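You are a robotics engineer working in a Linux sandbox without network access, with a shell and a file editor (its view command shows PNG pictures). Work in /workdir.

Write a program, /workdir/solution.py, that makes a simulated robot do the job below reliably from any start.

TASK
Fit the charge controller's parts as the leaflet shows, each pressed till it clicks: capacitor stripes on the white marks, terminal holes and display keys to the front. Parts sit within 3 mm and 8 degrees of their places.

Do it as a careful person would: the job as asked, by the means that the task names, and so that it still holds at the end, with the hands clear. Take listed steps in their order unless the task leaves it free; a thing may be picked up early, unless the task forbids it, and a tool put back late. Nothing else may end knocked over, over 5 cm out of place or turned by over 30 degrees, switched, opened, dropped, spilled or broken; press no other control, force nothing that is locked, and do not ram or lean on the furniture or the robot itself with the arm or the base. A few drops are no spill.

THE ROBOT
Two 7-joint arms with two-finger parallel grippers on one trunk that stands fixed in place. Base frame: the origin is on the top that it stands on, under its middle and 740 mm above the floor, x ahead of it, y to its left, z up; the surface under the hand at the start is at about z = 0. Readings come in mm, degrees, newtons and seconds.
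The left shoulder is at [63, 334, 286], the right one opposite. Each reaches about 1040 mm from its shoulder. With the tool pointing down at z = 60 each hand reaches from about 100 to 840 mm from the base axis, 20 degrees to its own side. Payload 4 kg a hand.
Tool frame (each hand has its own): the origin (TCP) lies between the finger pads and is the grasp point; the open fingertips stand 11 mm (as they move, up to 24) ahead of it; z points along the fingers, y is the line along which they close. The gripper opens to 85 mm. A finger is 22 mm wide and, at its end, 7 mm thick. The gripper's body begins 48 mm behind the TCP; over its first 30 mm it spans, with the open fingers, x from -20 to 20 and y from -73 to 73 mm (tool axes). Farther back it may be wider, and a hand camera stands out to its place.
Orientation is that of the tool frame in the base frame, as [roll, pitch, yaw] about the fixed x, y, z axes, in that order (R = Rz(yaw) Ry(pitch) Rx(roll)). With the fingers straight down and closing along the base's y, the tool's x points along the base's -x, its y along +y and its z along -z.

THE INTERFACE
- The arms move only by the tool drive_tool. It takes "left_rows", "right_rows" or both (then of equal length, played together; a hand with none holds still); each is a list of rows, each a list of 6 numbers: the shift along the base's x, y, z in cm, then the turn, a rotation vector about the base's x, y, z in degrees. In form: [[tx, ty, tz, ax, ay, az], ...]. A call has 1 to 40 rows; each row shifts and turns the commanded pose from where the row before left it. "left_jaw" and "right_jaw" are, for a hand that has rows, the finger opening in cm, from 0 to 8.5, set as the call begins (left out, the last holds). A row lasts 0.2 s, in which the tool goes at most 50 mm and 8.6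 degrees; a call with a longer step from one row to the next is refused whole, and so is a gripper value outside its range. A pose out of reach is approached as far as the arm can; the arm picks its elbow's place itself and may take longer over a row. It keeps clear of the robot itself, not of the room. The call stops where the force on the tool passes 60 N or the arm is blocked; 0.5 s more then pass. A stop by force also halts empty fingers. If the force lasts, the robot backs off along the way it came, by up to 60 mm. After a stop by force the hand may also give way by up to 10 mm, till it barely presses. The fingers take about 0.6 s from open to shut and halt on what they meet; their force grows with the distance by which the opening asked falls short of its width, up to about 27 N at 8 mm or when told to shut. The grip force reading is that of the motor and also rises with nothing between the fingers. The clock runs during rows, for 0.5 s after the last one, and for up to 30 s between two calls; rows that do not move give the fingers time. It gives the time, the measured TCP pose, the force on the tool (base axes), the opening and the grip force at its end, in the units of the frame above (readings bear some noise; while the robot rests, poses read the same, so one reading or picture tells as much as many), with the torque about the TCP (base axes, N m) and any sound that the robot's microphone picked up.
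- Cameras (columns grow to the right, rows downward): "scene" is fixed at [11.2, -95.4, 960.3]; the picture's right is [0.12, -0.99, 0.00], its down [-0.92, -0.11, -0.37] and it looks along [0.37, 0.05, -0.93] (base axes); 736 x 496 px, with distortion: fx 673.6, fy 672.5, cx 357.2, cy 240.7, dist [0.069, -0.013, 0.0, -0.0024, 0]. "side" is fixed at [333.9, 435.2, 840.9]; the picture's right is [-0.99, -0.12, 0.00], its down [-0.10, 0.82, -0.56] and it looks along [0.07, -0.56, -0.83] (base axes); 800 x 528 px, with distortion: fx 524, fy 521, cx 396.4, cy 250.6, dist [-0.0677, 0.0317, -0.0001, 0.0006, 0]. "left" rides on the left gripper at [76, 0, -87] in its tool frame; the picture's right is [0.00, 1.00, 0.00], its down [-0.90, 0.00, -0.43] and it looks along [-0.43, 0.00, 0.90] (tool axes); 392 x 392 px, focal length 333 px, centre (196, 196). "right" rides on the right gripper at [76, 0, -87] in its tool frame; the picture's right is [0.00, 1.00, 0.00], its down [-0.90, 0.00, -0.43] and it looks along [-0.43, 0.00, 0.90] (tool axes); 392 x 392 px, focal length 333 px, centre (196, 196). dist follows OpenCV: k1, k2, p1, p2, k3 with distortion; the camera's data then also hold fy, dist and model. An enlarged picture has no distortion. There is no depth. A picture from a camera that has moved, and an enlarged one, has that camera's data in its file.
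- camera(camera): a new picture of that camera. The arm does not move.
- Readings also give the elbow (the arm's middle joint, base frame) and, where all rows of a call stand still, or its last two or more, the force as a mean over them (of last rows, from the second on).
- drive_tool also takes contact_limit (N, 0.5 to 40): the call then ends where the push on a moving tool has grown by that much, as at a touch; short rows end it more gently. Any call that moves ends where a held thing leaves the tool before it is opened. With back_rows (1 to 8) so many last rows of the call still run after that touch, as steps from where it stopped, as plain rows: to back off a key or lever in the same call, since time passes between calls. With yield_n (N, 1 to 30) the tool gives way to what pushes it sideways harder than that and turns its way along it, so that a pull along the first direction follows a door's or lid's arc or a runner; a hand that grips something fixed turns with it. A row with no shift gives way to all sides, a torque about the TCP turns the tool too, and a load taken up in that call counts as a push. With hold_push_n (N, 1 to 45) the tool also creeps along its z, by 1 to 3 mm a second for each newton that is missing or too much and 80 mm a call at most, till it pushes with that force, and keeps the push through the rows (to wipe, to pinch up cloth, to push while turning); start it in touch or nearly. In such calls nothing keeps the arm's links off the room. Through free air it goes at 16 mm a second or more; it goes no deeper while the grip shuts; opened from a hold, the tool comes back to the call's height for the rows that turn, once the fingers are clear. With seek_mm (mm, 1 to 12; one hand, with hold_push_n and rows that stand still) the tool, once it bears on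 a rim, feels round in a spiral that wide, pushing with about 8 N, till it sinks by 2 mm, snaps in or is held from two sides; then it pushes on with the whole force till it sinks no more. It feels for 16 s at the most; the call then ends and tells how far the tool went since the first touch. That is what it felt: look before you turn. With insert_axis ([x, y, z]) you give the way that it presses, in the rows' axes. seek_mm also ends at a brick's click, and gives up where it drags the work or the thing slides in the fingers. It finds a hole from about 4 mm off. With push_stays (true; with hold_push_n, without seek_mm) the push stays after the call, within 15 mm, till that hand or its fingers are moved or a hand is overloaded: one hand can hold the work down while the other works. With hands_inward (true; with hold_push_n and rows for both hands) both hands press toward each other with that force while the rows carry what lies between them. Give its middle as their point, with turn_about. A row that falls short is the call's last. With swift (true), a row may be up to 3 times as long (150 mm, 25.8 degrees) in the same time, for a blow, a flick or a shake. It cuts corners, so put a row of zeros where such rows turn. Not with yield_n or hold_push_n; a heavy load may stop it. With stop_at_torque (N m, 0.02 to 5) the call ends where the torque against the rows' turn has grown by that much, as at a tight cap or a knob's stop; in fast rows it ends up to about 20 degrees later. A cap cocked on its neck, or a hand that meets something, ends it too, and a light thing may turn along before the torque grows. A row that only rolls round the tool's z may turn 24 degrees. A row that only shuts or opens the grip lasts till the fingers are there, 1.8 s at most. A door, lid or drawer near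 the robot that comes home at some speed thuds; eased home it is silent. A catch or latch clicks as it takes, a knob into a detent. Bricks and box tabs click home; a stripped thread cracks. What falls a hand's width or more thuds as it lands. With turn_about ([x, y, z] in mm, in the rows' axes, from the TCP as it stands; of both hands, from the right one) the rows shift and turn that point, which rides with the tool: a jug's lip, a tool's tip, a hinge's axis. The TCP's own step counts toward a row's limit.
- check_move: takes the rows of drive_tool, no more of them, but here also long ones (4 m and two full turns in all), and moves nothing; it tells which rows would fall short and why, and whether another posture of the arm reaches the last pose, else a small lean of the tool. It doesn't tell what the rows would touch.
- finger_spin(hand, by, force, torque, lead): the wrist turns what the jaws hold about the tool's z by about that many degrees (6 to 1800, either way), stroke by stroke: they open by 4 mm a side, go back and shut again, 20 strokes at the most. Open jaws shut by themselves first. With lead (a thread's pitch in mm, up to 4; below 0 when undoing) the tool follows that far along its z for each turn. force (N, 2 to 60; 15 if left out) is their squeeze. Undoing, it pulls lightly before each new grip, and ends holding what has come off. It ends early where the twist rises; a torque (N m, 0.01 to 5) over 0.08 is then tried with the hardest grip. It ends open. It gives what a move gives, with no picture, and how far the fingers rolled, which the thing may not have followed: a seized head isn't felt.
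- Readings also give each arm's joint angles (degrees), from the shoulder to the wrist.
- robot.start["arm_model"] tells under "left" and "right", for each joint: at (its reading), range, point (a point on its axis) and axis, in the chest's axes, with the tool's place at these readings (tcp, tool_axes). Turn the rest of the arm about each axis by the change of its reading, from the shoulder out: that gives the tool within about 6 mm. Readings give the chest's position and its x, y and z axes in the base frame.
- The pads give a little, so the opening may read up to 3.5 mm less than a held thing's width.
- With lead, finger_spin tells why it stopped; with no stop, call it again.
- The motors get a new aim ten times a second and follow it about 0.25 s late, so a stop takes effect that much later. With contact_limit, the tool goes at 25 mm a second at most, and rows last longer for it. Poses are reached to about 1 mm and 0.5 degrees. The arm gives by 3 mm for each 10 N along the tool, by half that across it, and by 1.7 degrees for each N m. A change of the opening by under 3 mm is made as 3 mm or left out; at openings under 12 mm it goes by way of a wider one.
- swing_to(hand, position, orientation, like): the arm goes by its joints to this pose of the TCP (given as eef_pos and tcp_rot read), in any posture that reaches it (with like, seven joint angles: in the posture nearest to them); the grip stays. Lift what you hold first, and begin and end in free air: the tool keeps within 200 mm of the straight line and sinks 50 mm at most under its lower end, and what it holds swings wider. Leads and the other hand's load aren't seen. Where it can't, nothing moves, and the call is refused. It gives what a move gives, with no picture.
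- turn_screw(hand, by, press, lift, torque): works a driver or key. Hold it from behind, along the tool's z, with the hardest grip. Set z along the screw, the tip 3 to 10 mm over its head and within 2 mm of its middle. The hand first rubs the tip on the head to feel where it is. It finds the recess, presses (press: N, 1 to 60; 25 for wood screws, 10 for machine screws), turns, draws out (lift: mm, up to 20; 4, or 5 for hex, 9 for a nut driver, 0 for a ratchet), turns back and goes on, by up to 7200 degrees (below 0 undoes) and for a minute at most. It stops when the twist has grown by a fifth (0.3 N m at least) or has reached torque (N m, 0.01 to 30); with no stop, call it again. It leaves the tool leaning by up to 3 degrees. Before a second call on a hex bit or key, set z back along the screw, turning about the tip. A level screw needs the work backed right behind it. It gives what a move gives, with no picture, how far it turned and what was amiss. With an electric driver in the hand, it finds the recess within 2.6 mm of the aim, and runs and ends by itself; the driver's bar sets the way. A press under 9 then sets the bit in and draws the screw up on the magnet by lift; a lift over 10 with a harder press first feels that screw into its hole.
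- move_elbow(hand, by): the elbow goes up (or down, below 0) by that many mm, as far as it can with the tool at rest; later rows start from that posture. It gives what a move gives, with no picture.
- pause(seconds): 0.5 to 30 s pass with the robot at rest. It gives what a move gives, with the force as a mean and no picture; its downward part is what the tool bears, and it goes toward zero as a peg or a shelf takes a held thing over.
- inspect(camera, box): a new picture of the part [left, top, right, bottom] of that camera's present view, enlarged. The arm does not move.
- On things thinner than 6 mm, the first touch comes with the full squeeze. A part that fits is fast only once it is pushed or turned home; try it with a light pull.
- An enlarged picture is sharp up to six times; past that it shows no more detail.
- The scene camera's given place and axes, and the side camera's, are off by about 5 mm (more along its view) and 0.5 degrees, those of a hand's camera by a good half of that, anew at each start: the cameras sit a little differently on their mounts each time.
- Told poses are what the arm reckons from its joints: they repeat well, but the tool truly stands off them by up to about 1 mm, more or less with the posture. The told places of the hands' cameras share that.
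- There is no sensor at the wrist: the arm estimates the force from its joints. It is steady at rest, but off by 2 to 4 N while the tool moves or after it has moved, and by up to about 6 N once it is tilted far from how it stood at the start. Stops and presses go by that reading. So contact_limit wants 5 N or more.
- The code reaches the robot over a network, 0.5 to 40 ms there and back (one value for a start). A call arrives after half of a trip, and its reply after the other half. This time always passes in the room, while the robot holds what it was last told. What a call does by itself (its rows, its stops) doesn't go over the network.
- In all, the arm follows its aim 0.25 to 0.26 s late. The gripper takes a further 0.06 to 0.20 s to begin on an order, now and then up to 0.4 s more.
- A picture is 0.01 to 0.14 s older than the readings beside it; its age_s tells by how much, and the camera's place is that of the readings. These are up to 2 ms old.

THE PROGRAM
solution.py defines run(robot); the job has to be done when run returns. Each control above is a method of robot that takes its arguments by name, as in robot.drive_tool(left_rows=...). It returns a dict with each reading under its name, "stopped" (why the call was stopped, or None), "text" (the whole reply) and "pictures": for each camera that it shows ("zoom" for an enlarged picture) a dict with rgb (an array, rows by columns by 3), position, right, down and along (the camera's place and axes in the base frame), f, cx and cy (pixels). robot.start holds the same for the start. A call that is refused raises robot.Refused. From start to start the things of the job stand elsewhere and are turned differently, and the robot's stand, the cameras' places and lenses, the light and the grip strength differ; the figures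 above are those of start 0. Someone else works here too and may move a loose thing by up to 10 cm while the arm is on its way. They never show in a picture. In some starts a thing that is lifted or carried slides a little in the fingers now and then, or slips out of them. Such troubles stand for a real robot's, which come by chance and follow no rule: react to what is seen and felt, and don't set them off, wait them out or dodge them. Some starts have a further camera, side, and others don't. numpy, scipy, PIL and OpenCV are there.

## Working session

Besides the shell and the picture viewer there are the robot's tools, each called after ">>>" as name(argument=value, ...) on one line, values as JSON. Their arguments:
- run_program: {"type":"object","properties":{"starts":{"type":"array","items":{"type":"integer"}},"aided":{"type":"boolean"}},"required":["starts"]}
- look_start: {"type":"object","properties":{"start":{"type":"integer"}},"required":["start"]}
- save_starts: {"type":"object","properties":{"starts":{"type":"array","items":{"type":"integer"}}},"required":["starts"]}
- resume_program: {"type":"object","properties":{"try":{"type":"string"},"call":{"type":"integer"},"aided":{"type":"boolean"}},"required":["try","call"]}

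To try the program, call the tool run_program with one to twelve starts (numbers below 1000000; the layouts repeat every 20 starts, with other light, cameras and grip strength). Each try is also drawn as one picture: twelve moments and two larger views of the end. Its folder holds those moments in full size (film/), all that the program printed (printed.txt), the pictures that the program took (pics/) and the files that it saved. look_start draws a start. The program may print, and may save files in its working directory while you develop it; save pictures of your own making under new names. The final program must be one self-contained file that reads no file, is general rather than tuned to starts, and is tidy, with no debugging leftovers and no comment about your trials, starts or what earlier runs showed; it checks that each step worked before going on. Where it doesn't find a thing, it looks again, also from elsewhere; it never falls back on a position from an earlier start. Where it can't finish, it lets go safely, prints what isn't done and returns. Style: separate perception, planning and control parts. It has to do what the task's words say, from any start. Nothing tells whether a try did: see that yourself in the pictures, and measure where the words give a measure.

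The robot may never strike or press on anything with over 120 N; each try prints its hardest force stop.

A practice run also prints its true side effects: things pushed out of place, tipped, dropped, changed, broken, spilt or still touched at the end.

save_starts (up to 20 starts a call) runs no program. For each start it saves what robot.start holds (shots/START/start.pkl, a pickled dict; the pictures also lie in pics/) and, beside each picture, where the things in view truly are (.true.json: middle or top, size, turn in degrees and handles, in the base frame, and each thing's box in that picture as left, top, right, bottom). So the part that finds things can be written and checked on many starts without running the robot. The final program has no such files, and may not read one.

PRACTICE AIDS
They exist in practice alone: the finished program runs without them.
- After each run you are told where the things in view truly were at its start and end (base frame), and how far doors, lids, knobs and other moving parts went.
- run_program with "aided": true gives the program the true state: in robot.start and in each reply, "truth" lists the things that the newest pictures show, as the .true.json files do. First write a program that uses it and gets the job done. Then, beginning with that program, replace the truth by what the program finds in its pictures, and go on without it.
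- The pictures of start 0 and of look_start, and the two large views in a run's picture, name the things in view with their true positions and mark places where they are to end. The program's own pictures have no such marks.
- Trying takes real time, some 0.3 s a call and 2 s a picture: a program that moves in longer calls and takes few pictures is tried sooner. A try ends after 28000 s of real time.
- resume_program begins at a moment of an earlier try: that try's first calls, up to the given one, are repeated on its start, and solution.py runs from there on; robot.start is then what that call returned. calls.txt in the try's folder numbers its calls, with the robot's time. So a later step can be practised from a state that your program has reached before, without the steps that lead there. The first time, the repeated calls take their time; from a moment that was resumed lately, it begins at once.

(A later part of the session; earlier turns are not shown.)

View /workdir/pics/m0.png

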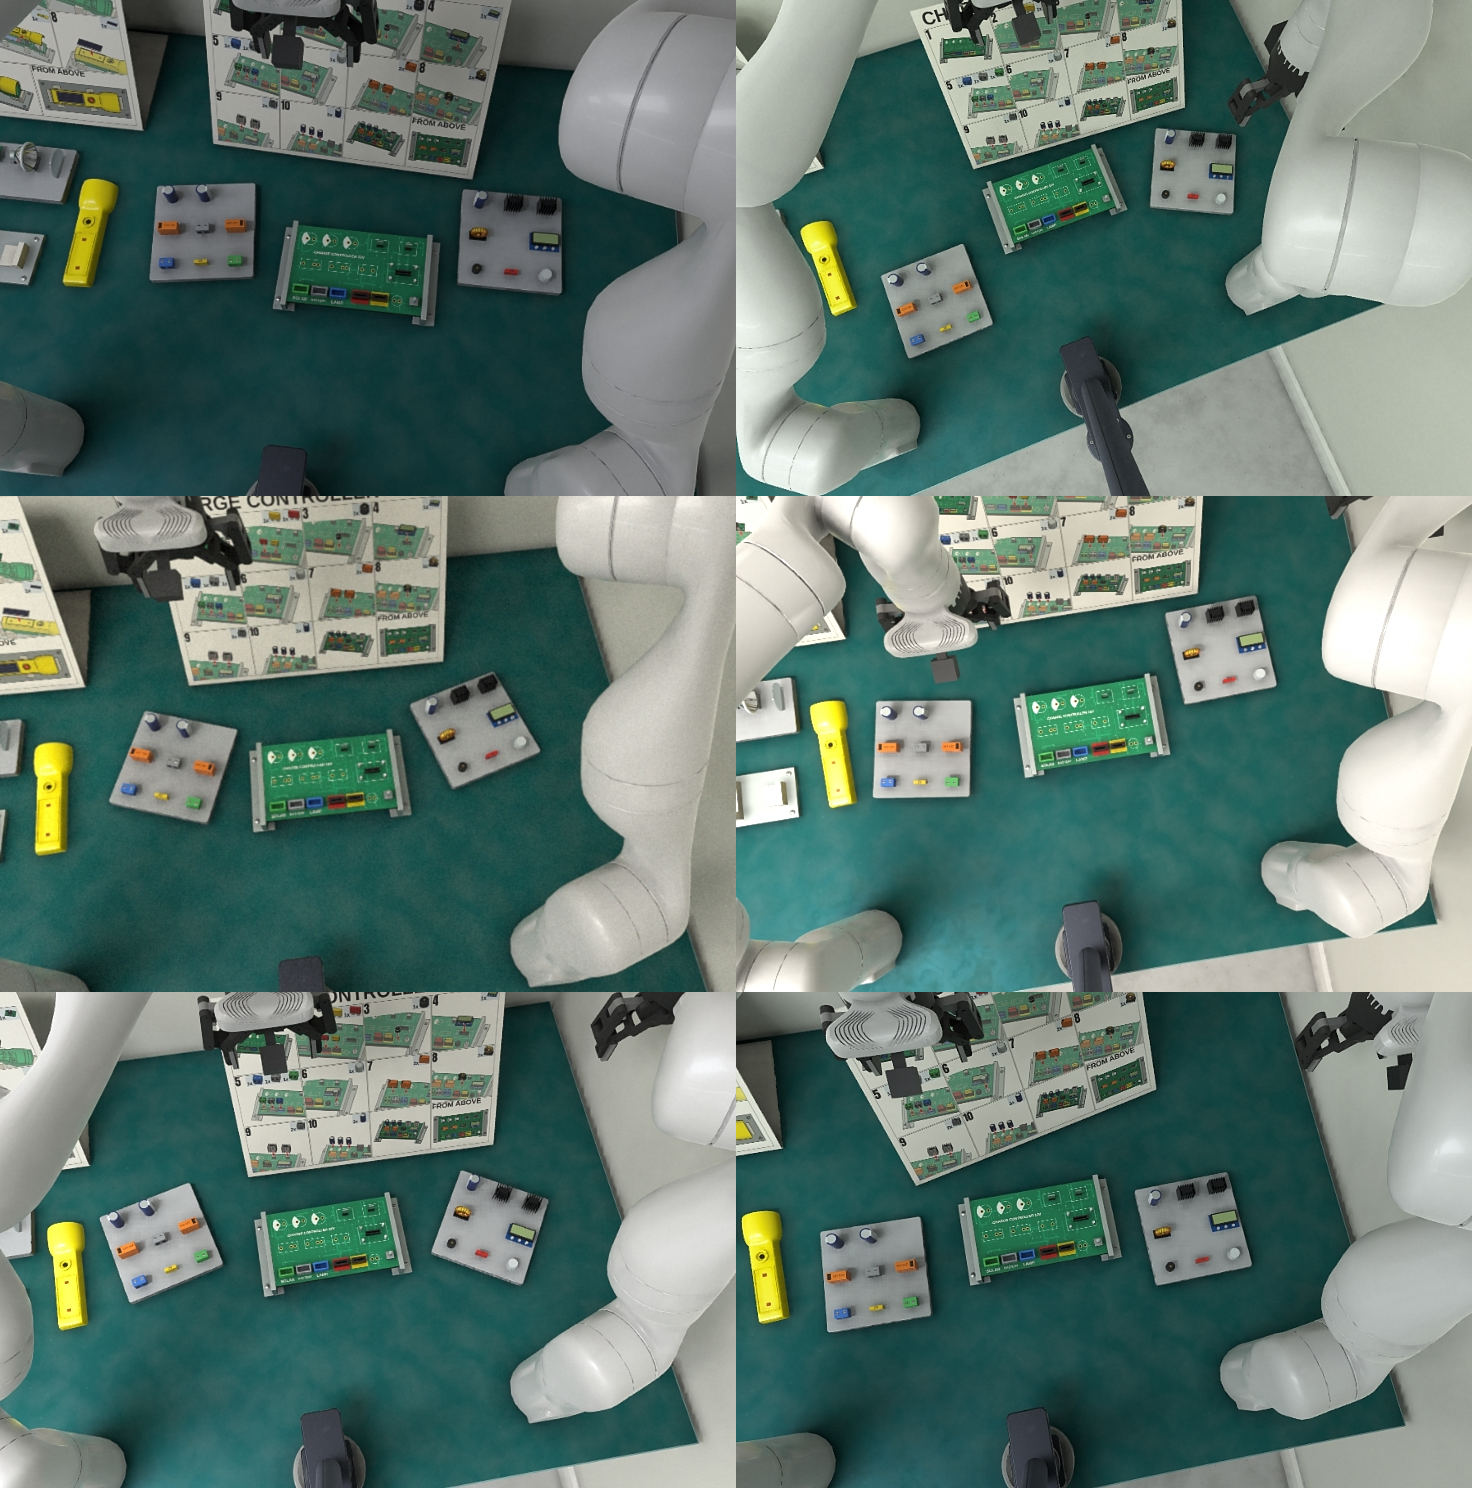

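View /workdir/pics/m1.png

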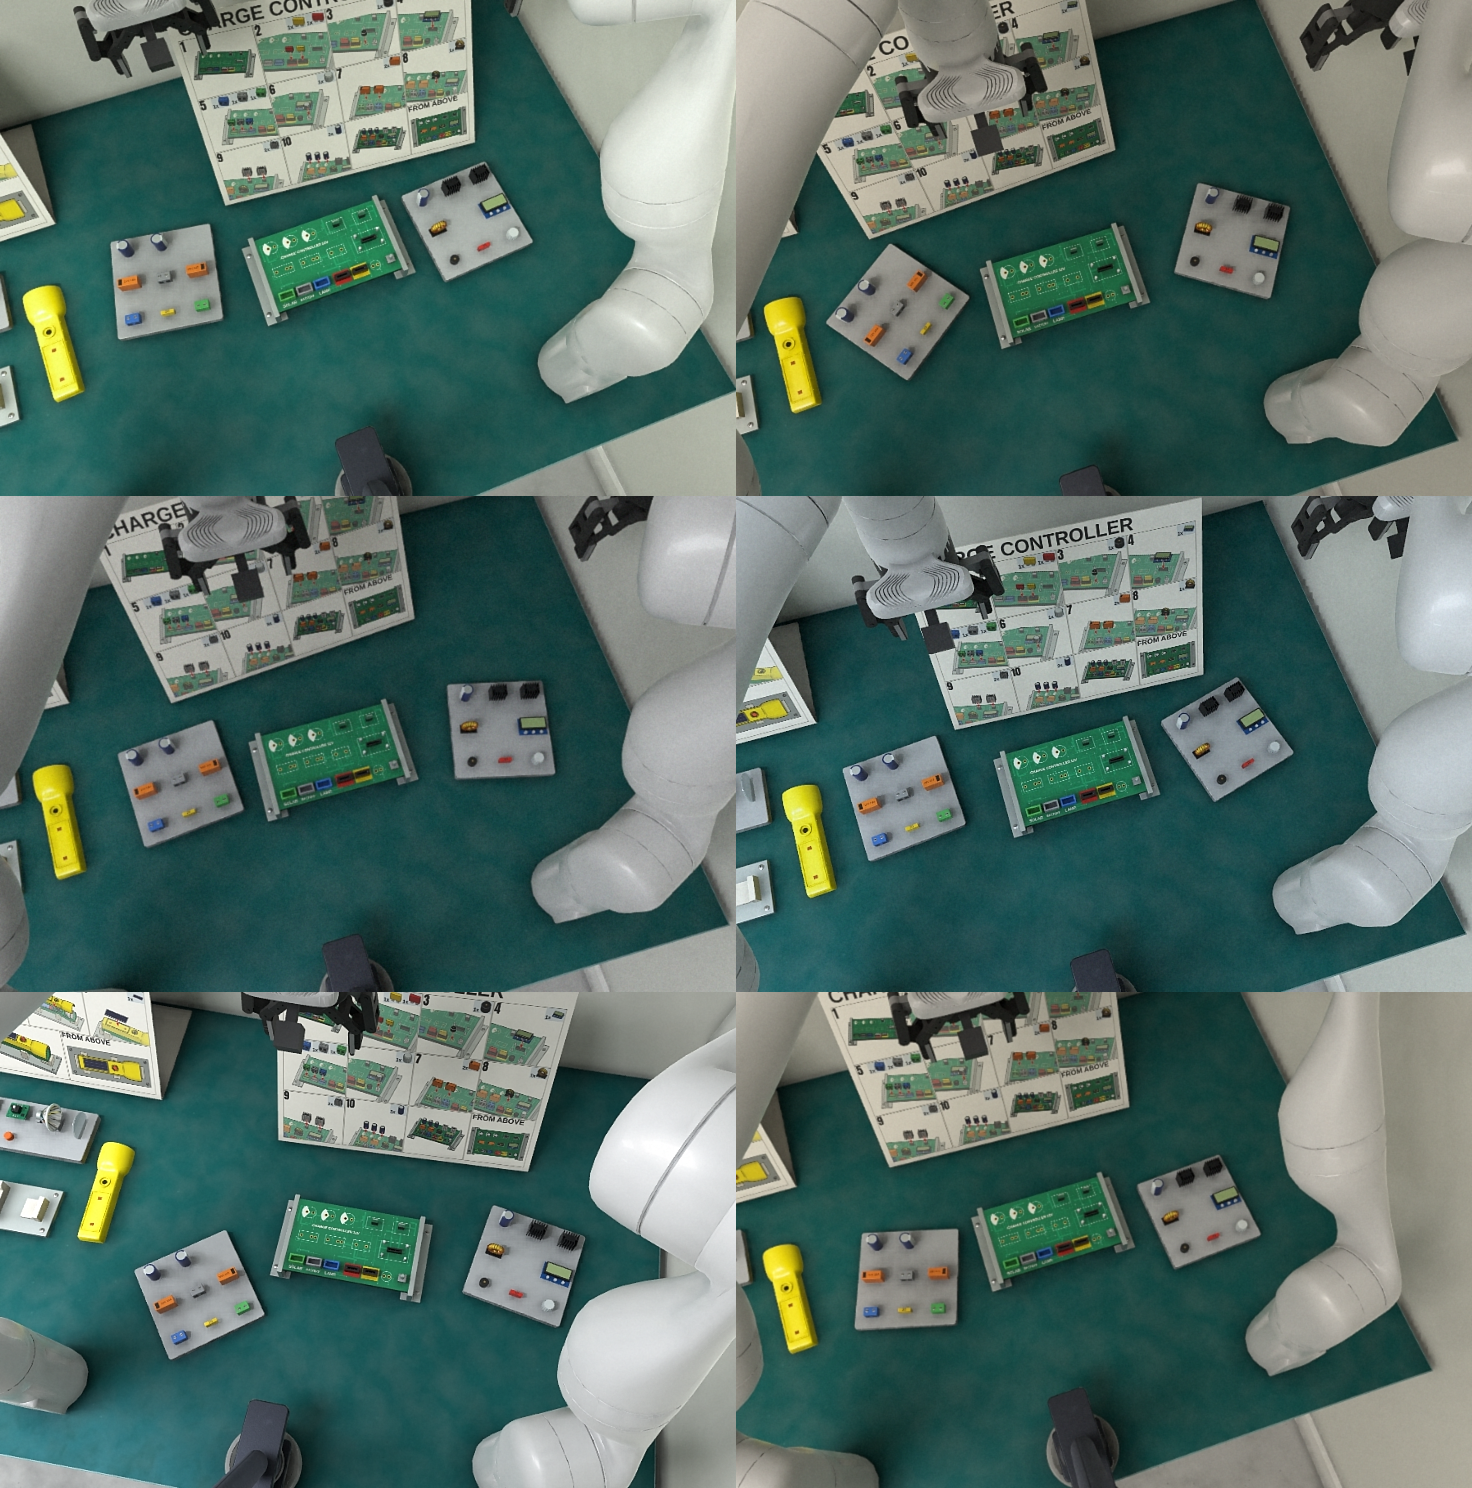

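View /workdir/pics/m2.png

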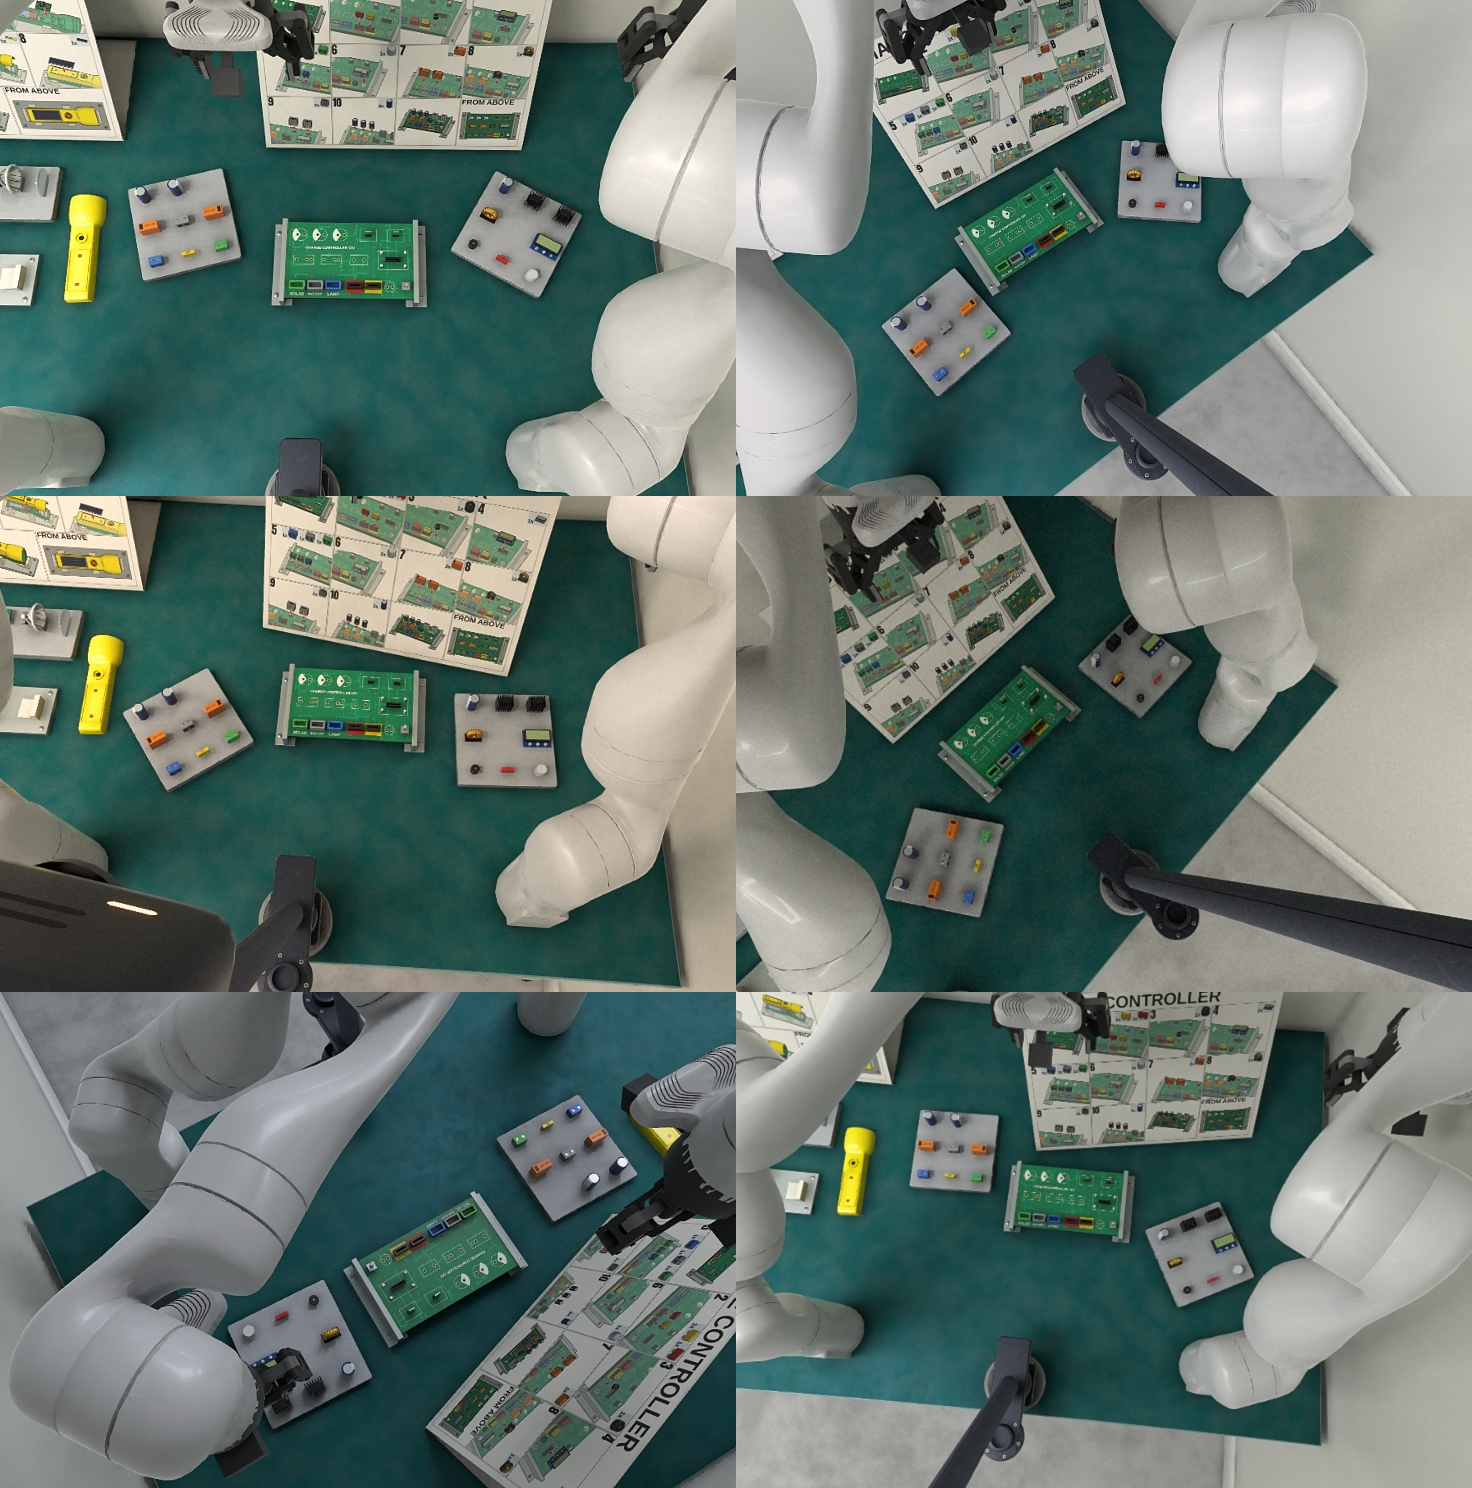

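```bash
cd /workdir; cat > an1.py <<'E'
import json,glob,pickle,numpy as np
for s in range(20):
    T={}
    for f in glob.glob(f'shots/{s}/pics/*.true.json'):
        for t in json.load(open(f))['things']:
            T[(t['name'],tuple(t['centre']))]=t
    st=pickle.load(open(f'shots/{s}/start.pkl','rb'))
    print('==',s,len(T),list(st['pictures']),st['left_eef_pos'],st['left_tcp_rot'],st['right_eef_pos'],st['right_tcp_rot'],st['chest position'], 'scene',st['pictures']['scene']['position'],st['pictures']['scene']['f'], st['pictures']['left']['f'],st['pictures']['left']['rgb'].shape)
    for ref in ('grey terminal block','red fuse'):
        r=[t for k,t in T.items() if k[0]==ref]
        if not r: continue
        r=r[0]; a=np.radians(r['yaw']); R=np.array([[np.cos(a),np.sin(a)],[-np.sin(a),np.cos(a)]])
        out=[]
        for k,t in sorted(T.items()):
            d=R@(np.array(t['centre'][:2])-r['centre'][:2])
            if np.linalg.norm(d)<130 and ((t['centre'][1]>0)==(r['centre'][1]>0)): out.append(f"{t['name'][:4]}({d[0]:.0f},{d[1]:.0f},{t['centre'][2]:.0f};{(t['yaw']-r['yaw']+90)%360-90:.0f})")
        print('   ',r['centre'],r['yaw'],' '.join(out))
E
python3 an1.py
```

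```text
== 0 16 ['scene', 'right', 'left', 'side'] [459.7, 10.0, 365.0] [-180.0, 0.0, -179.9] [474.0, -393.2, 289.5] [-180.0, 0.0, -179.9] [0.1, -0.1, 285.6] scene [ 11.2 -95.4 960.3] 673.6 333.2 (392, 392, 3)
    [380.0, 184.0, 15.0] -81.0 blue(-50,-55,15;0) capa(-49,55,25;0) capa(1,55,25;180) gree(50,-55,15;180) grey(0,0,15;0) rela(-50,-0,21;0) rela(50,-1,21;180) yell(0,-55,15;0)
    [362.0, -282.0, 15.0] -90.0 buzz(-50,0,15;0) capa(-51,110,25;0) disp(49,56,14;0) heat(-1,110,25;0) heat(49,111,25;0) menu(50,1,20;0) red (0,0,15;0) ring(-51,55,24;0)
== 1 16 ['scene', 'right', 'left', 'side'] [454.5, -69.7, 365.1] [-180.0, -0.1, 180.0] [266.6, -374.5, 274.4] [180.0, 0.0, -180.0] [-0.1, -0.1, 285.7] scene [ -1.6   3.7 992.6] 563.8 333.2 (392, 392, 3)
    [235.0, 198.0, 15.0] -88.0 blue(-51,-54,15;0) capa(-50,56,25;0) capa(-0,55,25;180) gree(49,-55,15;180) grey(0,0,15;0) rela(-50,1,21;0) rela(50,0,21;180) yell(-1,-55,15;0)
    [247.0, -295.0, 15.0] -116.0 buzz(-50,0,15;0) capa(-49,110,25;0) disp(50,55,14;0) heat(50,109,25;0) heat(1,110,25;0) menu(50,-1,20;0) red (0,0,15;0) ring(-50,55,24;0)
== 2 16 ['scene', 'right', 'left', 'side'] [453.8, 73.6, 364.8] [-180.0, 0.0, -180.0] [494.8, -454.3, 283.0] [180.0, 0.0, -179.9] [-0.0, 0.1, 285.8] scene [-27.5 -56.4 981.6] 673.6 333.2 (392, 392, 3)
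    [389.0, 174.0, 15.0] -109.0 blue(-50,-55,15;0) capa(-1,55,25;180) capa(-51,55,25;0) gree(50,-55,15;180) grey(0,0,15;0) rela(50,0,21;180) rela(-51,-0,21;0) yell(-0,-55,15;0)
    [348.0, -311.0, 15.0] -73.0 buzz(-50,1,15;0) capa(-50,110,25;0) disp(50,55,14;0) heat(0,110,25;0) heat(50,110,25;0) menu(50,0,20;0) red (0,0,15;0) ring(-50,55,24;0)
== 3 16 ['scene', 'right', 'left', 'side'] [450.4, 93.6, 264.9] [180.0, 0.0, 180.0] [521.0, -447.7, 269.0] [-180.0, 0.0, -179.9] [0.1, 0.1, 285.9] scene [ 177.3  -47.3 1061.7] 656.9 333.2 (392, 392, 3)
    [343.0, 216.0, 15.0] -99.0 blue(-49,-54,15;0) capa(0,56,25;180) capa(-50,55,25;0) gree(51,-54,15;180) grey(0,0,15;0) rela(50,1,21;180) rela(-50,0,21;0) yell(1,-55,15;0)
    [373.0, -288.0, 15.0] -88.0 buzz(-49,-0,15;0) capa(-50,110,25;0) disp(50,55,14;0) heat(-0,110,25;0) heat(50,110,25;0) menu(50,0,20;0) red (0,0,15;0) ring(-49,55,24;0)
== 4 16 ['scene', 'right', 'left', 'side'] [459.4, -16.9, 364.9] [180.0, 0.0, -179.9] [419.5, -466.0, 327.8] [-180.0, 0.0, -179.9] [0.0, 0.0, 285.9] scene [ -22.   -16.2 1032.3] 673.6 333.2 (392, 392, 3)
    [389.0, 211.0, 15.0] -75.0 blue(-50,-55,15;0) capa(-49,56,25;0) capa(0,55,25;180) gree(50,-55,15;180) grey(0,0,15;0) rela(-49,1,21;0) rela(50,0,21;180) yell(-0,-55,15;0)
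    [278.0, -289.0, 15.0] -121.0 buzz(-50,-1,15;0) capa(-51,110,25;0) disp(50,55,14;0) heat(49,110,25;0) heat(-0,109,25;0) menu(50,-0,20;0) red (0,0,15;0) ring(-50,55,24;0)
== 5 16 ['scene', 'right', 'left', 'side'] [459.4, 27.5, 365.4] [-180.0, 0.1, -179.9] [415.8, -469.8, 278.6] [-180.0, 0.0, -179.9] [-0.0, 0.1, 286.0] scene [  80.3  -80.4 1028.9] 665.6 333.2 (392, 392, 3)
    [316.0, 198.0, 15.0] -91.0 blue(-50,-55,15;0) capa(0,55,25;180) capa(-50,55,25;0) gree(50,-55,15;180) grey(0,0,15;0) rela(50,-0,21;180) rela(-50,0,21;0) yell(-0,-55,15;0)
    [241.0, -295.0, 15.0] -89.0 buzz(-50,-0,15;0) capa(-50,110,25;0) disp(50,54,14;0) heat(50,109,25;0) heat(-0,110,25;0) menu(50,-1,20;0) red (0,0,15;0) ring(-50,55,24;0)
== 6 16 ['scene', 'right', 'left', 'side'] [539.6, 63.5, 313.2] [-180.0, 0.0, -180.0] [479.1, -418.7, 285.4] [180.0, 0.1, -180.0] [0.1, -0.0, 285.8] scene [-18.4  26.  979.5] 673.6 333.2 (392, 392, 3)
    [393.0, 182.0, 15.0] -99.0 blue(-50,-55,15;0) capa(-1,55,25;180) capa(-50,55,25;0) gree(50,-56,15;180) grey(0,0,15;0) rela(50,-0,21;180) rela(-50,-1,21;0) yell(-0,-56,15;0)
    [268.0, -286.0, 15.0] -86.0 buzz(-50,0,15;0) capa(-49,110,25;0) disp(51,55,14;0) heat(1,110,25;0) heat(51,110,25;0) menu(50,-0,20;0) red (0,0,15;0) ring(-49,56,24;0)
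== 7 16 ['scene', 'right', 'left', 'side'] [459.8, -15.1, 365.1] [180.0, 0.0, -180.0] [428.7, -450.5, 336.6] [-180.0, 0.1, -179.9] [-0.1, -0.0, 285.8] scene [  85.7  -24.2 1036.8] 673.6 333.2 (392, 392, 3)
    [375.0, 194.0, 15.0] -51.0 blue(-50,-54,15;0) capa(-49,55,25;0) capa(1,55,25;180) gree(49,-55,15;180) grey(0,0,15;0) rela(-50,0,21;0) rela(50,-0,21;180) yell(-1,-55,15;0)
    [282.0, -303.0, 15.0] -124.0 buzz(-50,-1,15;0) capa(-51,109,25;0) disp(50,55,14;0) heat(50,110,25;0) heat(-0,110,25;0) menu(50,0,20;0) red (0,0,15;0) ring(-50,54,24;0)
== 8 16 ['scene', 'right', 'left', 'side'] [459.5, -6.5, 364.6] [180.0, -0.2, 179.9] [425.3, -460.4, 288.6] [179.9, 0.0, -179.9] [0.1, 0.1, 285.8] scene [  27.5  -11.6 1005.3] 673.6 333.2 (392, 392, 3)
    [367.0, 175.0, 15.0] -84.0 blue(-50,-54,15;0) capa(-49,55,25;0) capa(1,55,25;180) gree(49,-55,15;180) grey(0,0,15;0) rela(-49,0,21;0) rela(50,-0,21;180) yell(0,-55,15;0)
    [260.0, -310.0, 15.0] -104.0 buzz(-49,0,15;0) capa(-50,110,25;0) disp(50,56,14;0) heat(50,110,25;0) heat(-1,110,25;0) menu(50,0,20;0) red (0,0,15;0) ring(-50,55,24;0)
== 9 16 ['scene', 'right', 'left', 'side'] [456.5, 53.6, 365.0] [180.0, 0.0, 180.0] [446.0, -440.0, 321.7] [180.0, 0.0, 180.0] [0.1, -0.1, 285.7] scene [  43.3   -1.8 1042.9] 673.6 333.2 (392, 392, 3)
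    [383.0, 208.0, 15.0] -85.0 blue(-50,-55,15;0) capa(-49,55,25;0) capa(1,55,25;180) gree(50,-56,15;180) grey(0,0,15;0) rela(-49,0,21;0) rela(50,-0,21;180) yell(0,-55,15;0)
    [276.0, -322.0, 15.0] -75.0 buzz(-51,0,15;0) capa(-49,110,25;0) disp(50,54,14;0) heat(0,110,25;0) heat(50,110,25;0) menu(49,-1,20;0) red (0,0,15;0) ring(-51,55,24;0)
== 10 16 ['scene', 'right', 'left', 'side'] [460.2, 8.2, 365.8] [-179.9, 0.1, 180.0] [426.4, -459.7, 312.3] [180.0, 0.0, -179.9] [-0.0, 0.0, 285.9] scene [ -14.9 -136.  1001.6] 665.1 333.2 (392, 392, 3)
    [222.0, 160.0, 15.0] -53.0 blue(-49,-55,15;0) capa(-50,54,25;0) capa(0,55,25;180) gree(50,-54,15;180) grey(0,0,15;0) rela(-50,0,21;0) rela(50,-0,21;180) yell(1,-56,15;0)
    [308.0, -316.0, 15.0] -101.0 buzz(-50,0,15;0) capa(-51,110,25;0) disp(50,56,14;0) heat(50,111,25;0) heat(0,110,25;0) menu(50,1,20;0) red (0,0,15;0) ring(-50,55,24;0)
== 11 16 ['scene', 'right', 'left', 'side'] [459.7, -12.8, 364.6] [179.9, 0.0, -179.9] [546.2, -454.2, 255.7] [-180.0, 0.0, -179.9] [0.1, 0.0, 285.6] scene [ -53.7    1.5 1027.6] 673.6 333.2 (392, 392, 3)
    [332.0, 179.0, 15.0] -105.0 blue(-51,-54,15;0) capa(-0,55,25;180) capa(-50,56,25;0) gree(49,-55,15;180) grey(0,0,15;0) rela(50,-0,21;180) rela(-51,1,21;0) yell(-1,-55,15;0)
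    [243.0, -298.0, 15.0] -86.0 buzz(-50,0,15;0) capa(-49,111,25;0) disp(50,55,14;0) heat(1,110,25;0) heat(51,110,25;0) menu(50,-0,20;0) red (0,0,15;0) ring(-49,56,24;0)
== 12 16 ['scene', 'right', 'left', 'side'] [456.8, 51.8, 365.2] [180.0, 0.0, -179.9] [466.7, -418.7, 351.8] [180.0, 0.0, -179.9] [-0.1, 0.0, 285.9] scene [  37.8  -70.1 1009.8] 673.6 333.2 (392, 392, 3)
    [401.0, 205.0, 15.0] -75.0 blue(-49,-56,15;0) capa(-50,54,25;0) capa(0,55,25;180) gree(51,-55,15;180) grey(0,0,15;0) rela(-50,-1,21;0) rela(51,-0,21;180) yell(1,-56,15;0)
    [344.0, -292.0, 15.0] -120.0 buzz(-50,0,15;0) capa(-50,109,25;0) disp(50,55,14;0) heat(49,110,25;0) heat(0,110,25;0) menu(50,-0,20;0) red (0,0,15;0) ring(-50,54,24;0)
== 13 16 ['scene', 'right', 'left', 'side'] [454.4, -70.0, 365.3] [180.0, 0.0, -180.0] [273.7, -369.4, 292.3] [180.0, 0.0, -179.9] [-0.1, 0.1, 285.9] scene [-30.5  61.1 940.3] 554.2 333.2 (392, 392, 3)
    [264.0, 154.0, 15.0] -83.0 blue(-50,-55,15;0) capa(-51,55,25;0) capa(-0,55,25;180) gree(50,-54,15;180) grey(0,0,15;0) rela(-50,0,21;0) rela(49,-0,21;180) yell(0,-54,15;0)
    [237.0, -277.0, 15.0] -129.0 buzz(-50,0,15;0) capa(-50,110,25;0) disp(50,54,14;0) heat(50,110,25;0) heat(0,109,25;0) menu(49,-0,20;0) red (0,0,15;0) ring(-50,56,24;0)
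== 14 16 ['scene', 'right', 'left', 'side'] [459.3, -10.3, 364.1] [180.0, 0.0, -180.0] [416.8, -468.3, 314.4] [180.0, 0.0, -180.0] [-0.0, 0.1, 285.8] scene [-113.4  -91.8 1005.7] 673.6 333.2 (392, 392, 3)
    [290.0, 201.0, 15.0] -54.0 blue(-50,-55,15;0) capa(-50,55,25;0) capa(1,55,25;180) gree(50,-55,15;180) grey(0,0,15;0) rela(-49,0,21;0) rela(51,0,21;180) yell(0,-54,15;0)
    [244.0, -304.0, 15.0] -88.0 buzz(-50,1,15;0) capa(-50,110,25;0) disp(50,55,14;0) heat(-0,110,25;0) heat(50,110,25;0) menu(50,0,20;0) red (0,0,15;0) ring(-50,55,24;0)
== 15 16 ['scene', 'right', 'left', 'side'] [456.0, -57.0, 365.2] [-179.9, -0.1, 180.0] [294.2, -353.7, 282.6] [179.9, -0.1, 179.9] [0.2, -0.0, 285.9] scene [-21.2 106.6 957.5] 565.8 333.2 (392, 392, 3)
    [250.0, 177.0, 15.0] -59.0 blue(-50,-55,15;0) capa(-50,55,25;0) capa(0,55,25;180) gree(50,-55,15;180) grey(0,0,15;0) rela(-50,-0,21;0) rela(50,0,21;180) yell(-0,-55,15;0)
    [203.0, -312.0, 15.0] -90.0 buzz(-50,-1,15;0) capa(-51,109,25;0) disp(50,55,14;0) heat(49,110,25;0) heat(-1,110,25;0) menu(50,-0,20;0) red (0,0,15;0) ring(-50,54,24;0)
== 16 16 ['scene', 'right', 'left', 'side'] [455.8, 61.3, 364.5] [-180.0, 0.0, -179.8] [409.4, -357.6, 315.4] [-179.9, 0.1, 180.0] [-0.1, -0.1, 285.8] scene [ 490.  -274.2  968.5] 673.6 333.2 (392, 392, 3)
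    [290.0, 205.0, 15.0] -91.0 blue(-50,-55,15;0) capa(-1,55,25;180) capa(-51,55,25;0) gree(50,-55,15;180) grey(0,0,15;0) rela(50,-0,21;180) rela(-50,0,21;0) yell(-0,-55,15;0)
    [289.0, -285.0, 15.0] -93.0 buzz(-49,0,15;0) capa(-49,111,25;0) disp(51,55,14;0) heat(51,110,25;0) heat(1,110,25;0) menu(50,-0,20;0) red (0,0,15;0) ring(-49,56,24;0)
== 17 16 ['scene', 'right', 'left', 'side'] [458.5, -38.2, 365.1] [-180.0, 0.0, 180.0] [424.2, -461.5, 341.7] [180.0, 0.0, 180.0] [-0.0, -0.0, 285.8] scene [  34.7 -130.1 1064.1] 573.4 333.2 (392, 392, 3)
    [419.0, 173.0, 15.0] -89.0 blue(-50,-56,15;0) capa(-50,54,25;0) capa(-0,55,25;180) gree(50,-55,15;180) grey(0,0,15;0) rela(-50,-1,21;0) rela(50,0,21;180) yell(0,-55,15;0)
    [213.0, -333.0, 15.0] -63.0 buzz(-51,-0,15;0) capa(-51,110,25;0) disp(50,56,14;0) heat(-1,110,25;0) heat(49,111,25;0) menu(50,1,20;0) red (0,0,15;0) ring(-51,55,24;0)
== 18 16 ['scene', 'right', 'left', 'side'] [456.8, 52.5, 364.8] [-180.0, 0.0, 180.0] [422.7, -420.5, 273.7] [-180.0, 0.2, 179.9] [0.1, 0.1, 285.8] scene [117.3  35.5 995.6] 516.7 333.2 (392, 392, 3)
    [318.0, 198.0, 15.0] -89.0 blue(-50,-54,15;0) capa(-0,55,25;180) capa(-50,56,25;0) gree(50,-55,15;180) grey(0,0,15;0) rela(-50,1,21;0) rela(50,0,21;180) yell(0,-55,15;0)
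    [330.0, -347.0, 15.0] -66.0 buzz(-50,0,15;0) capa(-50,111,25;0) disp(50,56,14;0) heat(-0,111,25;0) heat(50,110,25;0) menu(50,1,20;0) red (0,0,15;0) ring(-50,55,24;0)
== 19 16 ['scene', 'right', 'left', 'side'] [542.7, -3.5, 284.0] [-180.0, -0.1, -179.9] [414.1, -445.9, 309.3] [180.0, 0.1, 180.0] [0.0, -0.0, 285.9] scene [ 100.7 -114.4 1010.4] 656.5 333.2 (392, 392, 3)
    [376.0, 193.0, 15.0] -70.0 blue(-51,-54,15;0) capa(-49,55,25;0) capa(1,55,25;180) gree(50,-55,15;180) grey(0,0,15;0) rela(-50,1,21;0) rela(50,-0,21;180) yell(0,-54,15;0)
    [340.0, -290.0, 15.0] -116.0 buzz(-50,0,15;0) capa(-49,110,25;0) disp(50,55,14;0) heat(50,109,25;0) heat(1,110,25;0) menu(51,-1,20;0) red (0,0,15;0) ring(-50,55,24;0)
```

>>> look_start(start=3)

```text
clock: 0.0
left_eef_pos: [450.4, 93.6, 264.9]
left_tcp_rot: [180.0, 0.0, 180.0]
left_force: [0.0, 0.0, 0.0]
left_moment: [0.0, 0.0, 0.0]
left_opening: 85.2
left_gripper_force: 0.1
left_joint angles: [12.8, 24.8, -27.5, 85.9, 11.7, 72.2, 138.3]
left_elbow: [231.2, 298.1, 669.0]
right_eef_pos: [521.0, -447.7, 269.0]
right_tcp_rot: [-180.0, 0.0, -179.9]
right_force: [0.0, 0.0, 0.0]
right_moment: [0.0, 0.0, 0.0]
right_opening: 85.2
right_gripper_force: 0.0
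right_joint angles: [18.1, 30.6, 53.5, 83.5, -24.7, 78.2, -143.4]
right_elbow: [271.0, -268.9, 644.9]
chest position: [0.1, 0.1, 285.9]
chest axes: [[1.0, 0.0004, 0.0], [-0.0004, 1.0, 0.0], [0.0, 0.0, 1.0]]
pictures: runs/002_start3/pics/000_scene.png, runs/002_start3/pics/000_right.png, runs/002_start3/pics/000_left.png, runs/002_start3/pics/000_side.png
```

```bash
cd /workdir; cat > solution.py <<'E'
import numpy as np, cv2, pickle
from scipy.spatial.transform import Rotation as Rot
def R_of(r,h): return Rot.from_euler('xyz',r[h+'_tcp_rot'],degrees=True)
class B:
    def __init__(s,robot): s.r=robot; s.last=robot.start; s.n=0
    def go(s,h,p,R,jaw=None):
        p0=np.array(s.last[h+'_eef_pos']); R0=R_of(s.last,h)
        d=np.array(p)-p0; rv=(R*R0.inv()).as_rotvec(degrees=True)
        n=int(max(1,np.ceil(np.linalg.norm(d)/40),np.ceil(np.linalg.norm(rv)/8)))
        kw={h+'_rows':[list(d/n/10)+list(rv/n)]*n}
        if jaw is not None: kw[h+'_jaw']=jaw
        s.last=s.r.drive_tool(**kw); print(s.last['text']); print(list(s.last['pictures']))
    def shot(s,name,cam,box=None):
        r=s.r.camera(camera=cam) if box is None else s.r.inspect(camera=cam,box=box)
        k=list(r['pictures']); p=r['pictures'][k[0]]
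        print(name,k,{a:(b if a!='rgb' else b.shape) for a,b in p.items()})
        cv2.imwrite(name+'.png',p['rgb'][...,::-1]); pickle.dump(p,open(name+'.pkl','wb'))
def down(yaw,pitch=0): return Rot.from_euler('z',yaw,degrees=True)*Rot.from_euler('y',pitch,degrees=True)*Rot.from_euler('xyz',[180,0,180],degrees=True)
def run(robot):
    b=B(robot)
    print([m for m in dir(robot) if not m.startswith('_')])
    b.go('left',[400,-50,250],down(0,-25))
    b.shot('leaf','left')
    for i in range(2):
        for j in range(2):
            b.shot(f'leaf{i}{j}','left',[j*196,i*196,j*196+196,i*196+196])
    b.go('left',[330,-50,150],down(0,0))
    b.shot('board','left')
    b.shot('boardz','left',[0,0,392,392])
    b.shot('boardz2','left',[98,98,294,294])
    b.shot('sc','scene',[200,0,520,200])
E
```

```text
(no output)
```

>>> run_program(starts=[0], aided=true)

```text
start 0: the program ran to its end; ended at 3 s after 11 calls; force stops 0; side effects: none; picture: runs/003_start0/film.png
truly, at the start (base frame, mm): red fuse middle [362.0, -282.0, 15.0], turned -90.0 degrees; yellow fuse middle [326.0, 175.0, 15.0], turned -81.0 degrees; buzzer middle [362.0, -232.0, 15.0], turned -90.0 degrees; display module middle [418.0, -331.0, 14.0], turned -90.0 degrees; green terminal block middle [333.0, 126.0, 15.0], turned 99.0 degrees; grey terminal block middle [380.0, 184.0, 15.0], turned -81.0 degrees; blue terminal block middle [318.0, 225.0, 15.0], turned -81.0 degrees; menu knob middle [363.0, -332.0, 20.0], turned -90.0 degrees; relay middle [372.0, 233.0, 21.0], turned -81.0 degrees; relay middle [387.0, 134.0, 21.0], turned 99.0 degrees; ring choke middle [417.0, -231.0, 24.0], turned -90.0 degrees; heat sink middle [472.0, -281.0, 25.0], turned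 -90.0 degrees; heat sink middle [473.0, -331.0, 25.0], turned -90.0 degrees; capacitor middle [427.0, 241.0, 25.0], turned -81.0 degrees; capacitor middle [434.0, 192.0, 25.0], turned 99.0 degrees; capacitor middle [472.0, -231.0, 25.0], turned -90.0 degrees
truly, at the end (base frame, mm): red fuse middle [362.0, -282.0, 15.0], turned -90.0 degrees; yellow fuse middle [326.0, 175.0, 15.0], turned -81.0 degrees; buzzer middle [362.0, -232.0, 15.0], turned -90.0 degrees; display module middle [418.0, -331.0, 14.0], turned -90.0 degrees; green terminal block middle [333.0, 126.0, 15.0], turned 99.0 degrees; grey terminal block middle [380.0, 184.0, 15.0], turned -81.0 degrees; blue terminal block middle [318.0, 225.0, 15.0], turned -81.0 degrees; menu knob middle [363.0, -332.0, 20.0], turned -90.0 degrees; relay middle [372.0, 233.0, 21.0], turned -81.0 degrees; relay middle [387.0, 134.0, 21.0], turned 99.0 degrees; ring choke middle [417.0, -231.0, 24.0], turned -90.0 degrees; heat sink middle [472.0, -281.0, 25.0], turned -90.0 degrees; heat sink middle [473.0, -331.0, 25.0], turned -90.0 degrees; capacitor middle [427.0, 241.0, 25.0], turned -81.0 degrees; capacitor middle [434.0, 192.0, 25.0], turned 99.0 degrees; capacitor middle [472.0, -231.0, 25.0], turned -90.0 degrees
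]), 'down': array([ 0.6353, -0.0031,  0.7722]), 'along': array([ 0.7723,  0.0021, -0.6353]), 'f': 666.4, 'cx': 0.0, 'cy': 392.0, 'age_s': 0.042, 'rgb': (392, 392, 3)}
leaf10 ['zoom'] {'position': array([293.1, -50.6, 295.4]), 'right': array([5.0e-04, 1.0e+00, 3.7e-03]), 'down': array([ 0.6353, -0.0031,  0.7722]), 'along': array([ 0.7722,  0.002 , -0.6353]), 'f': 666.4, 'cx': 392.0, 'cy': 0.0, 'age_s': 0.038, 'rgb': (392, 392, 3)}
leaf11 ['zoom'] {'position': array([293. , -50.5, 295.4]), 'right': array([6.0e-04, 1.0e+00, 3.8e-03]), 'down': array([ 0.6354, -0.0032,  0.7722]), 'along': array([ 0.7722,  0.002 , -0.6354]), 'f': 666.4, 'cx': 0.0, 'cy': 0.0, 'age_s': 0.022, 'rgb': (392, 392, 3)}
clock: 3.1
left_eef_pos: [329.5, -50.1, 150.7]
left_tcp_rot: [-179.7, 0.1, 179.9]
left_force: [-0.8, 0.3, 0.2]
left_moment: [-0.09, -0.01, -0.08]
left_opening: 85.3
left_gripper_force: 0.0
left_joint angles: [51.4, 30.6, -4.6, 96.4, 2.8, 52.9, 123.1]
left_elbow: [197.8, 167.2, 648.1]
right_eef_pos: [474.0, -393.2, 289.5]
right_tcp_rot: [-180.0, 0.1, -179.9]
right_force: [0.0, -0.1, 0.1]
right_moment: [0.02, 0.01, 0.0]
right_opening: 85.3
right_gripper_force: 0.0
right_joint angles: [34.5, 23.7, 63.1, 92.1, -21.6, 77.5, -148.5]
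right_elbow: [209.0, -239.1, 669.0]
left joints allow a turn about the tool's z of: [100.0, -360.0]
chest position: [0.1, -0.1, 285.6]
chest axes: [[1.0, 0.0, 0.0], [0.0, 1.0, 0.0], [0.0, 0.0, 1.0]]
[]
board ['left'] {'position': array([251.9, -49.3, 237.1]), 'right': array([ 0.0011,  1.    , -0.0063]), 'down': array([0.903 , 0.0017, 0.4297]), 'along': array([ 0.4298, -0.0061, -0.903 ]), 'f': 333.2, 'cx': 196.0, 'cy': 196.0, 'age_s': 0.047, 'rgb': (392, 392, 3)}
boardz ['zoom'] {'position': array([252.1, -49.2, 237. ]), 'right': array([ 0.001 ,  1.    , -0.0056]), 'down': array([0.9035, 0.0015, 0.4287]), 'along': array([ 0.4287, -0.0055, -0.9035]), 'f': 333.2, 'cx': 196.0, 'cy': 196.0, 'age_s': 0.043, 'rgb': (392, 392, 3)}
boardz2 ['zoom'] {'position': array([251.9, -48.9, 236.6]), 'right': array([ 6.0e-04,  1.0e+00, -4.6e-03]), 'down': array([0.9038, 0.0014, 0.4281]), 'along': array([ 0.4281, -0.0044, -0.9038]), 'f': 666.4, 'cx': 196.0, 'cy': 196.0, 'age_s': 0.05, 'rgb': (392, 392, 3)}
sc ['zoom'] {'position': array([ 11.2, -95.4, 960.3]), 'right': array([ 0.1238, -0.9923,  0.    ]), 'down': array([-0.9204, -0.1149, -0.3738]), 'along': array([ 0.371 ,  0.0463, -0.9275]), 'f': 1555.5, 'cx': 360.9, 'cy': 572.3, 'age_s': 0.034, 'rgb': (499, 736, 3)}
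```

```bash
cd /workdir; ls runs/003_start0 runs/003_start0/*/; cat runs/003_start0/calls.txt; head -c 2500 runs/003_start0/printed.txt; cd runs/003_start0; python3 -c "
import cv2,numpy as np
im=np.vstack([np.hstack([cv2.imread(f'leaf{i}{j}.png') for j in range(2)]) for i in range(2)])[::-1,::-1]
cv2.imwrite('../../pics/a.png',cv2.resize(im,None,fx=1.6,fy=1.6,interpolation=cv2.INTER_CUBIC))
cv2.imwrite('../../pics/b.png',np.hstack([cv2.imread(f)[::-1,::-1] for f in ('board.png','boardz.png','boardz2.png')]))
"
```

```text
runs/003_start0:
board.pkl
board.png
boardz.pkl
boardz.png
boardz2.pkl
boardz2.png
calls.txt
film
film.png
leaf.pkl
leaf.png
leaf00.pkl
leaf00.png
leaf01.pkl
leaf01.png
leaf10.pkl
leaf10.png
leaf11.pkl
leaf11.png
pics
printed.txt
sc.pkl
sc.png
solution.py

runs/003_start0/film/:
00_0s.png
01_0s.png
02_0s.png
03_0s.png
04_0s.png
05_0s.png
06_3s.png
07_3s.png
08_3s.png
09_3s.png
10_3s.png
11_3s.png

runs/003_start0/pics/:
000_left.json
000_left.png
000_right.json
000_right.png
000_scene.json
000_scene.png
000_side.json
000_side.png
002_left.json
002_left.png
003_zoom.json
003_zoom.png
004_zoom.json
004_zoom.png
005_zoom.json
005_zoom.png
006_zoom.json
006_zoom.png
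008_left.json
008_left.png
009_zoom.json
009_zoom.png
010_zoom.json
010_zoom.png
011_zoom.json
011_zoom.png
1 1.6 s drive_tool
2 1.6 s camera
3 1.6 s inspect
4 1.6 s inspect
5 1.7 s inspect
6 1.7 s inspect
7 3.1 s drive_tool
8 3.1 s camera
9 3.1 s inspect
10 3.2 s inspect
11 3.2 s inspect
['Refused', 'start']
clock: 1.6
left_eef_pos: [400.3, -50.5, 249.7]
left_tcp_rot: [179.7, 25.1, 179.8]
left_force: [-0.2, 1.5, 0.2]
left_moment: [-0.18, 0.07, -0.15]
left_opening: 85.3
left_gripper_force: 0.0
left_joint angles: [66.3, 21.8, 7.1, 96.0, 24.4, 52.0, 106.7]
left_elbow: [128.1, 188.0, 676.1]
right_eef_pos: [473.9, -393.3, 289.4]
right_tcp_rot: [-180.0, 0.0, -179.9]
right_force: [0.0, 0.0, 0.1]
right_moment: [-0.01, 0.0, -0.01]
right_opening: 85.3
right_gripper_force: 0.1
right_joint angles: [34.4, 23.8, 63.1, 92.1, -21.6, 77.6, -148.4]
right_elbow: [209.0, -238.0, 669.2]
left joints allow a turn about the tool's z of: [80.0, -330.0]
chest position: [0.1, -0.1, 285.6]
chest axes: [[1.0, 0.0, 0.0], [0.0, 1.0, 0.0], [0.0, 0.0, 1.0]]
[]
leaf ['left'] {'position': array([293.1, -50.6, 295.5]), 'right': array([1.0e-04, 1.0e+00, 3.7e-03]), 'down': array([ 0.6353, -0.0029,  0.7723]), 'along': array([ 0.7723,  0.0023, -0.6353]), 'f': 333.2, 'cx': 196.0, 'cy': 196.0, 'age_s': 0.039, 'rgb': (392, 392, 3)}
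leaf00 ['zoom'] {'position': array([293.1, -50.6, 295.5]), 'right': array([2.0e-04, 1.0e+00, 3.7e-03]), 'down': array([ 0.6353, -0.003 ,  0.7723]), 'along': array([ 0.7723,  0.0022, -0.6353]), 'f': 666.4, 'cx': 392.0, 'cy': 392.0, 'age_s': 0.035, 'rgb': (392, 392, 3)}
leaf01 ['zoom'] {'position': array([293.1, -50.6, 295.5]), 'right': array([4.0e-04, 1.0e+00, 3.7e-03]), 'down': array([ 0.6353, -0.0031,  0.7722]), 'along': array([ 0.7723,  0.0021, -0.6353]), 'f': 666.4, 'cx': 0.0, 'cy': 392.0, 'age_s': 0.042, 'rgb': (392, 392, 3)}
leaf10 ['zoom'] {'position': array([293.1, -50.6, 295.4]), 'right': array([5.0e-04, 1.0e+00, 3.7e-03]), 'down': array([ 0.6353, -0.0031,  0.7722]), 'along': array([ 0.7722,  0.002 , -0.6353]), 'f': 666.4, 'cx': 392.0, 'cy': 0.0, 'age_s': 0.038, 'rgb': (392, 392, 3)}
leaf11 ['zoom'] {'position': array([293. , -50.5, 295.4]), 'right': array([6.0e-04, 1.0e+00, 3.8e-03]), 'down': array([ 0.6354, -0.0032,  0.7722]), 'along': array([ 0.7722,  0.002 , -0.6354]), 'f': 666.4, 'cx': 0.0, 'cy': 0.0, 'age_s': 0.022, 'rgb': (392, 392, 3)}
clock: 3.1
left_eef_pos: [329.5, -50.1, 150.7]
left_tcp_rot: [-179.7, 0.1, 179.9]
left_force: [-0.8, 0.3, 0.2]
left_moment: [-0.09, -0.01, -0.08]
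left_opening: 85.3
left_gripper_force: 0.0
left_joint angles: [51.4, 30.6, -4.6, 96.4, 2.8, 52.9, 123.1]
left_elbow: [197.8, 167.2, 648.1]
right_eef_pos: [474.0, -393.2, 289.5]
right_tcp_rot: [-180.0, 0.1, -179.9]
right_force: [0.0, -0.1, 0.1]
right_moment: [0.02,
```

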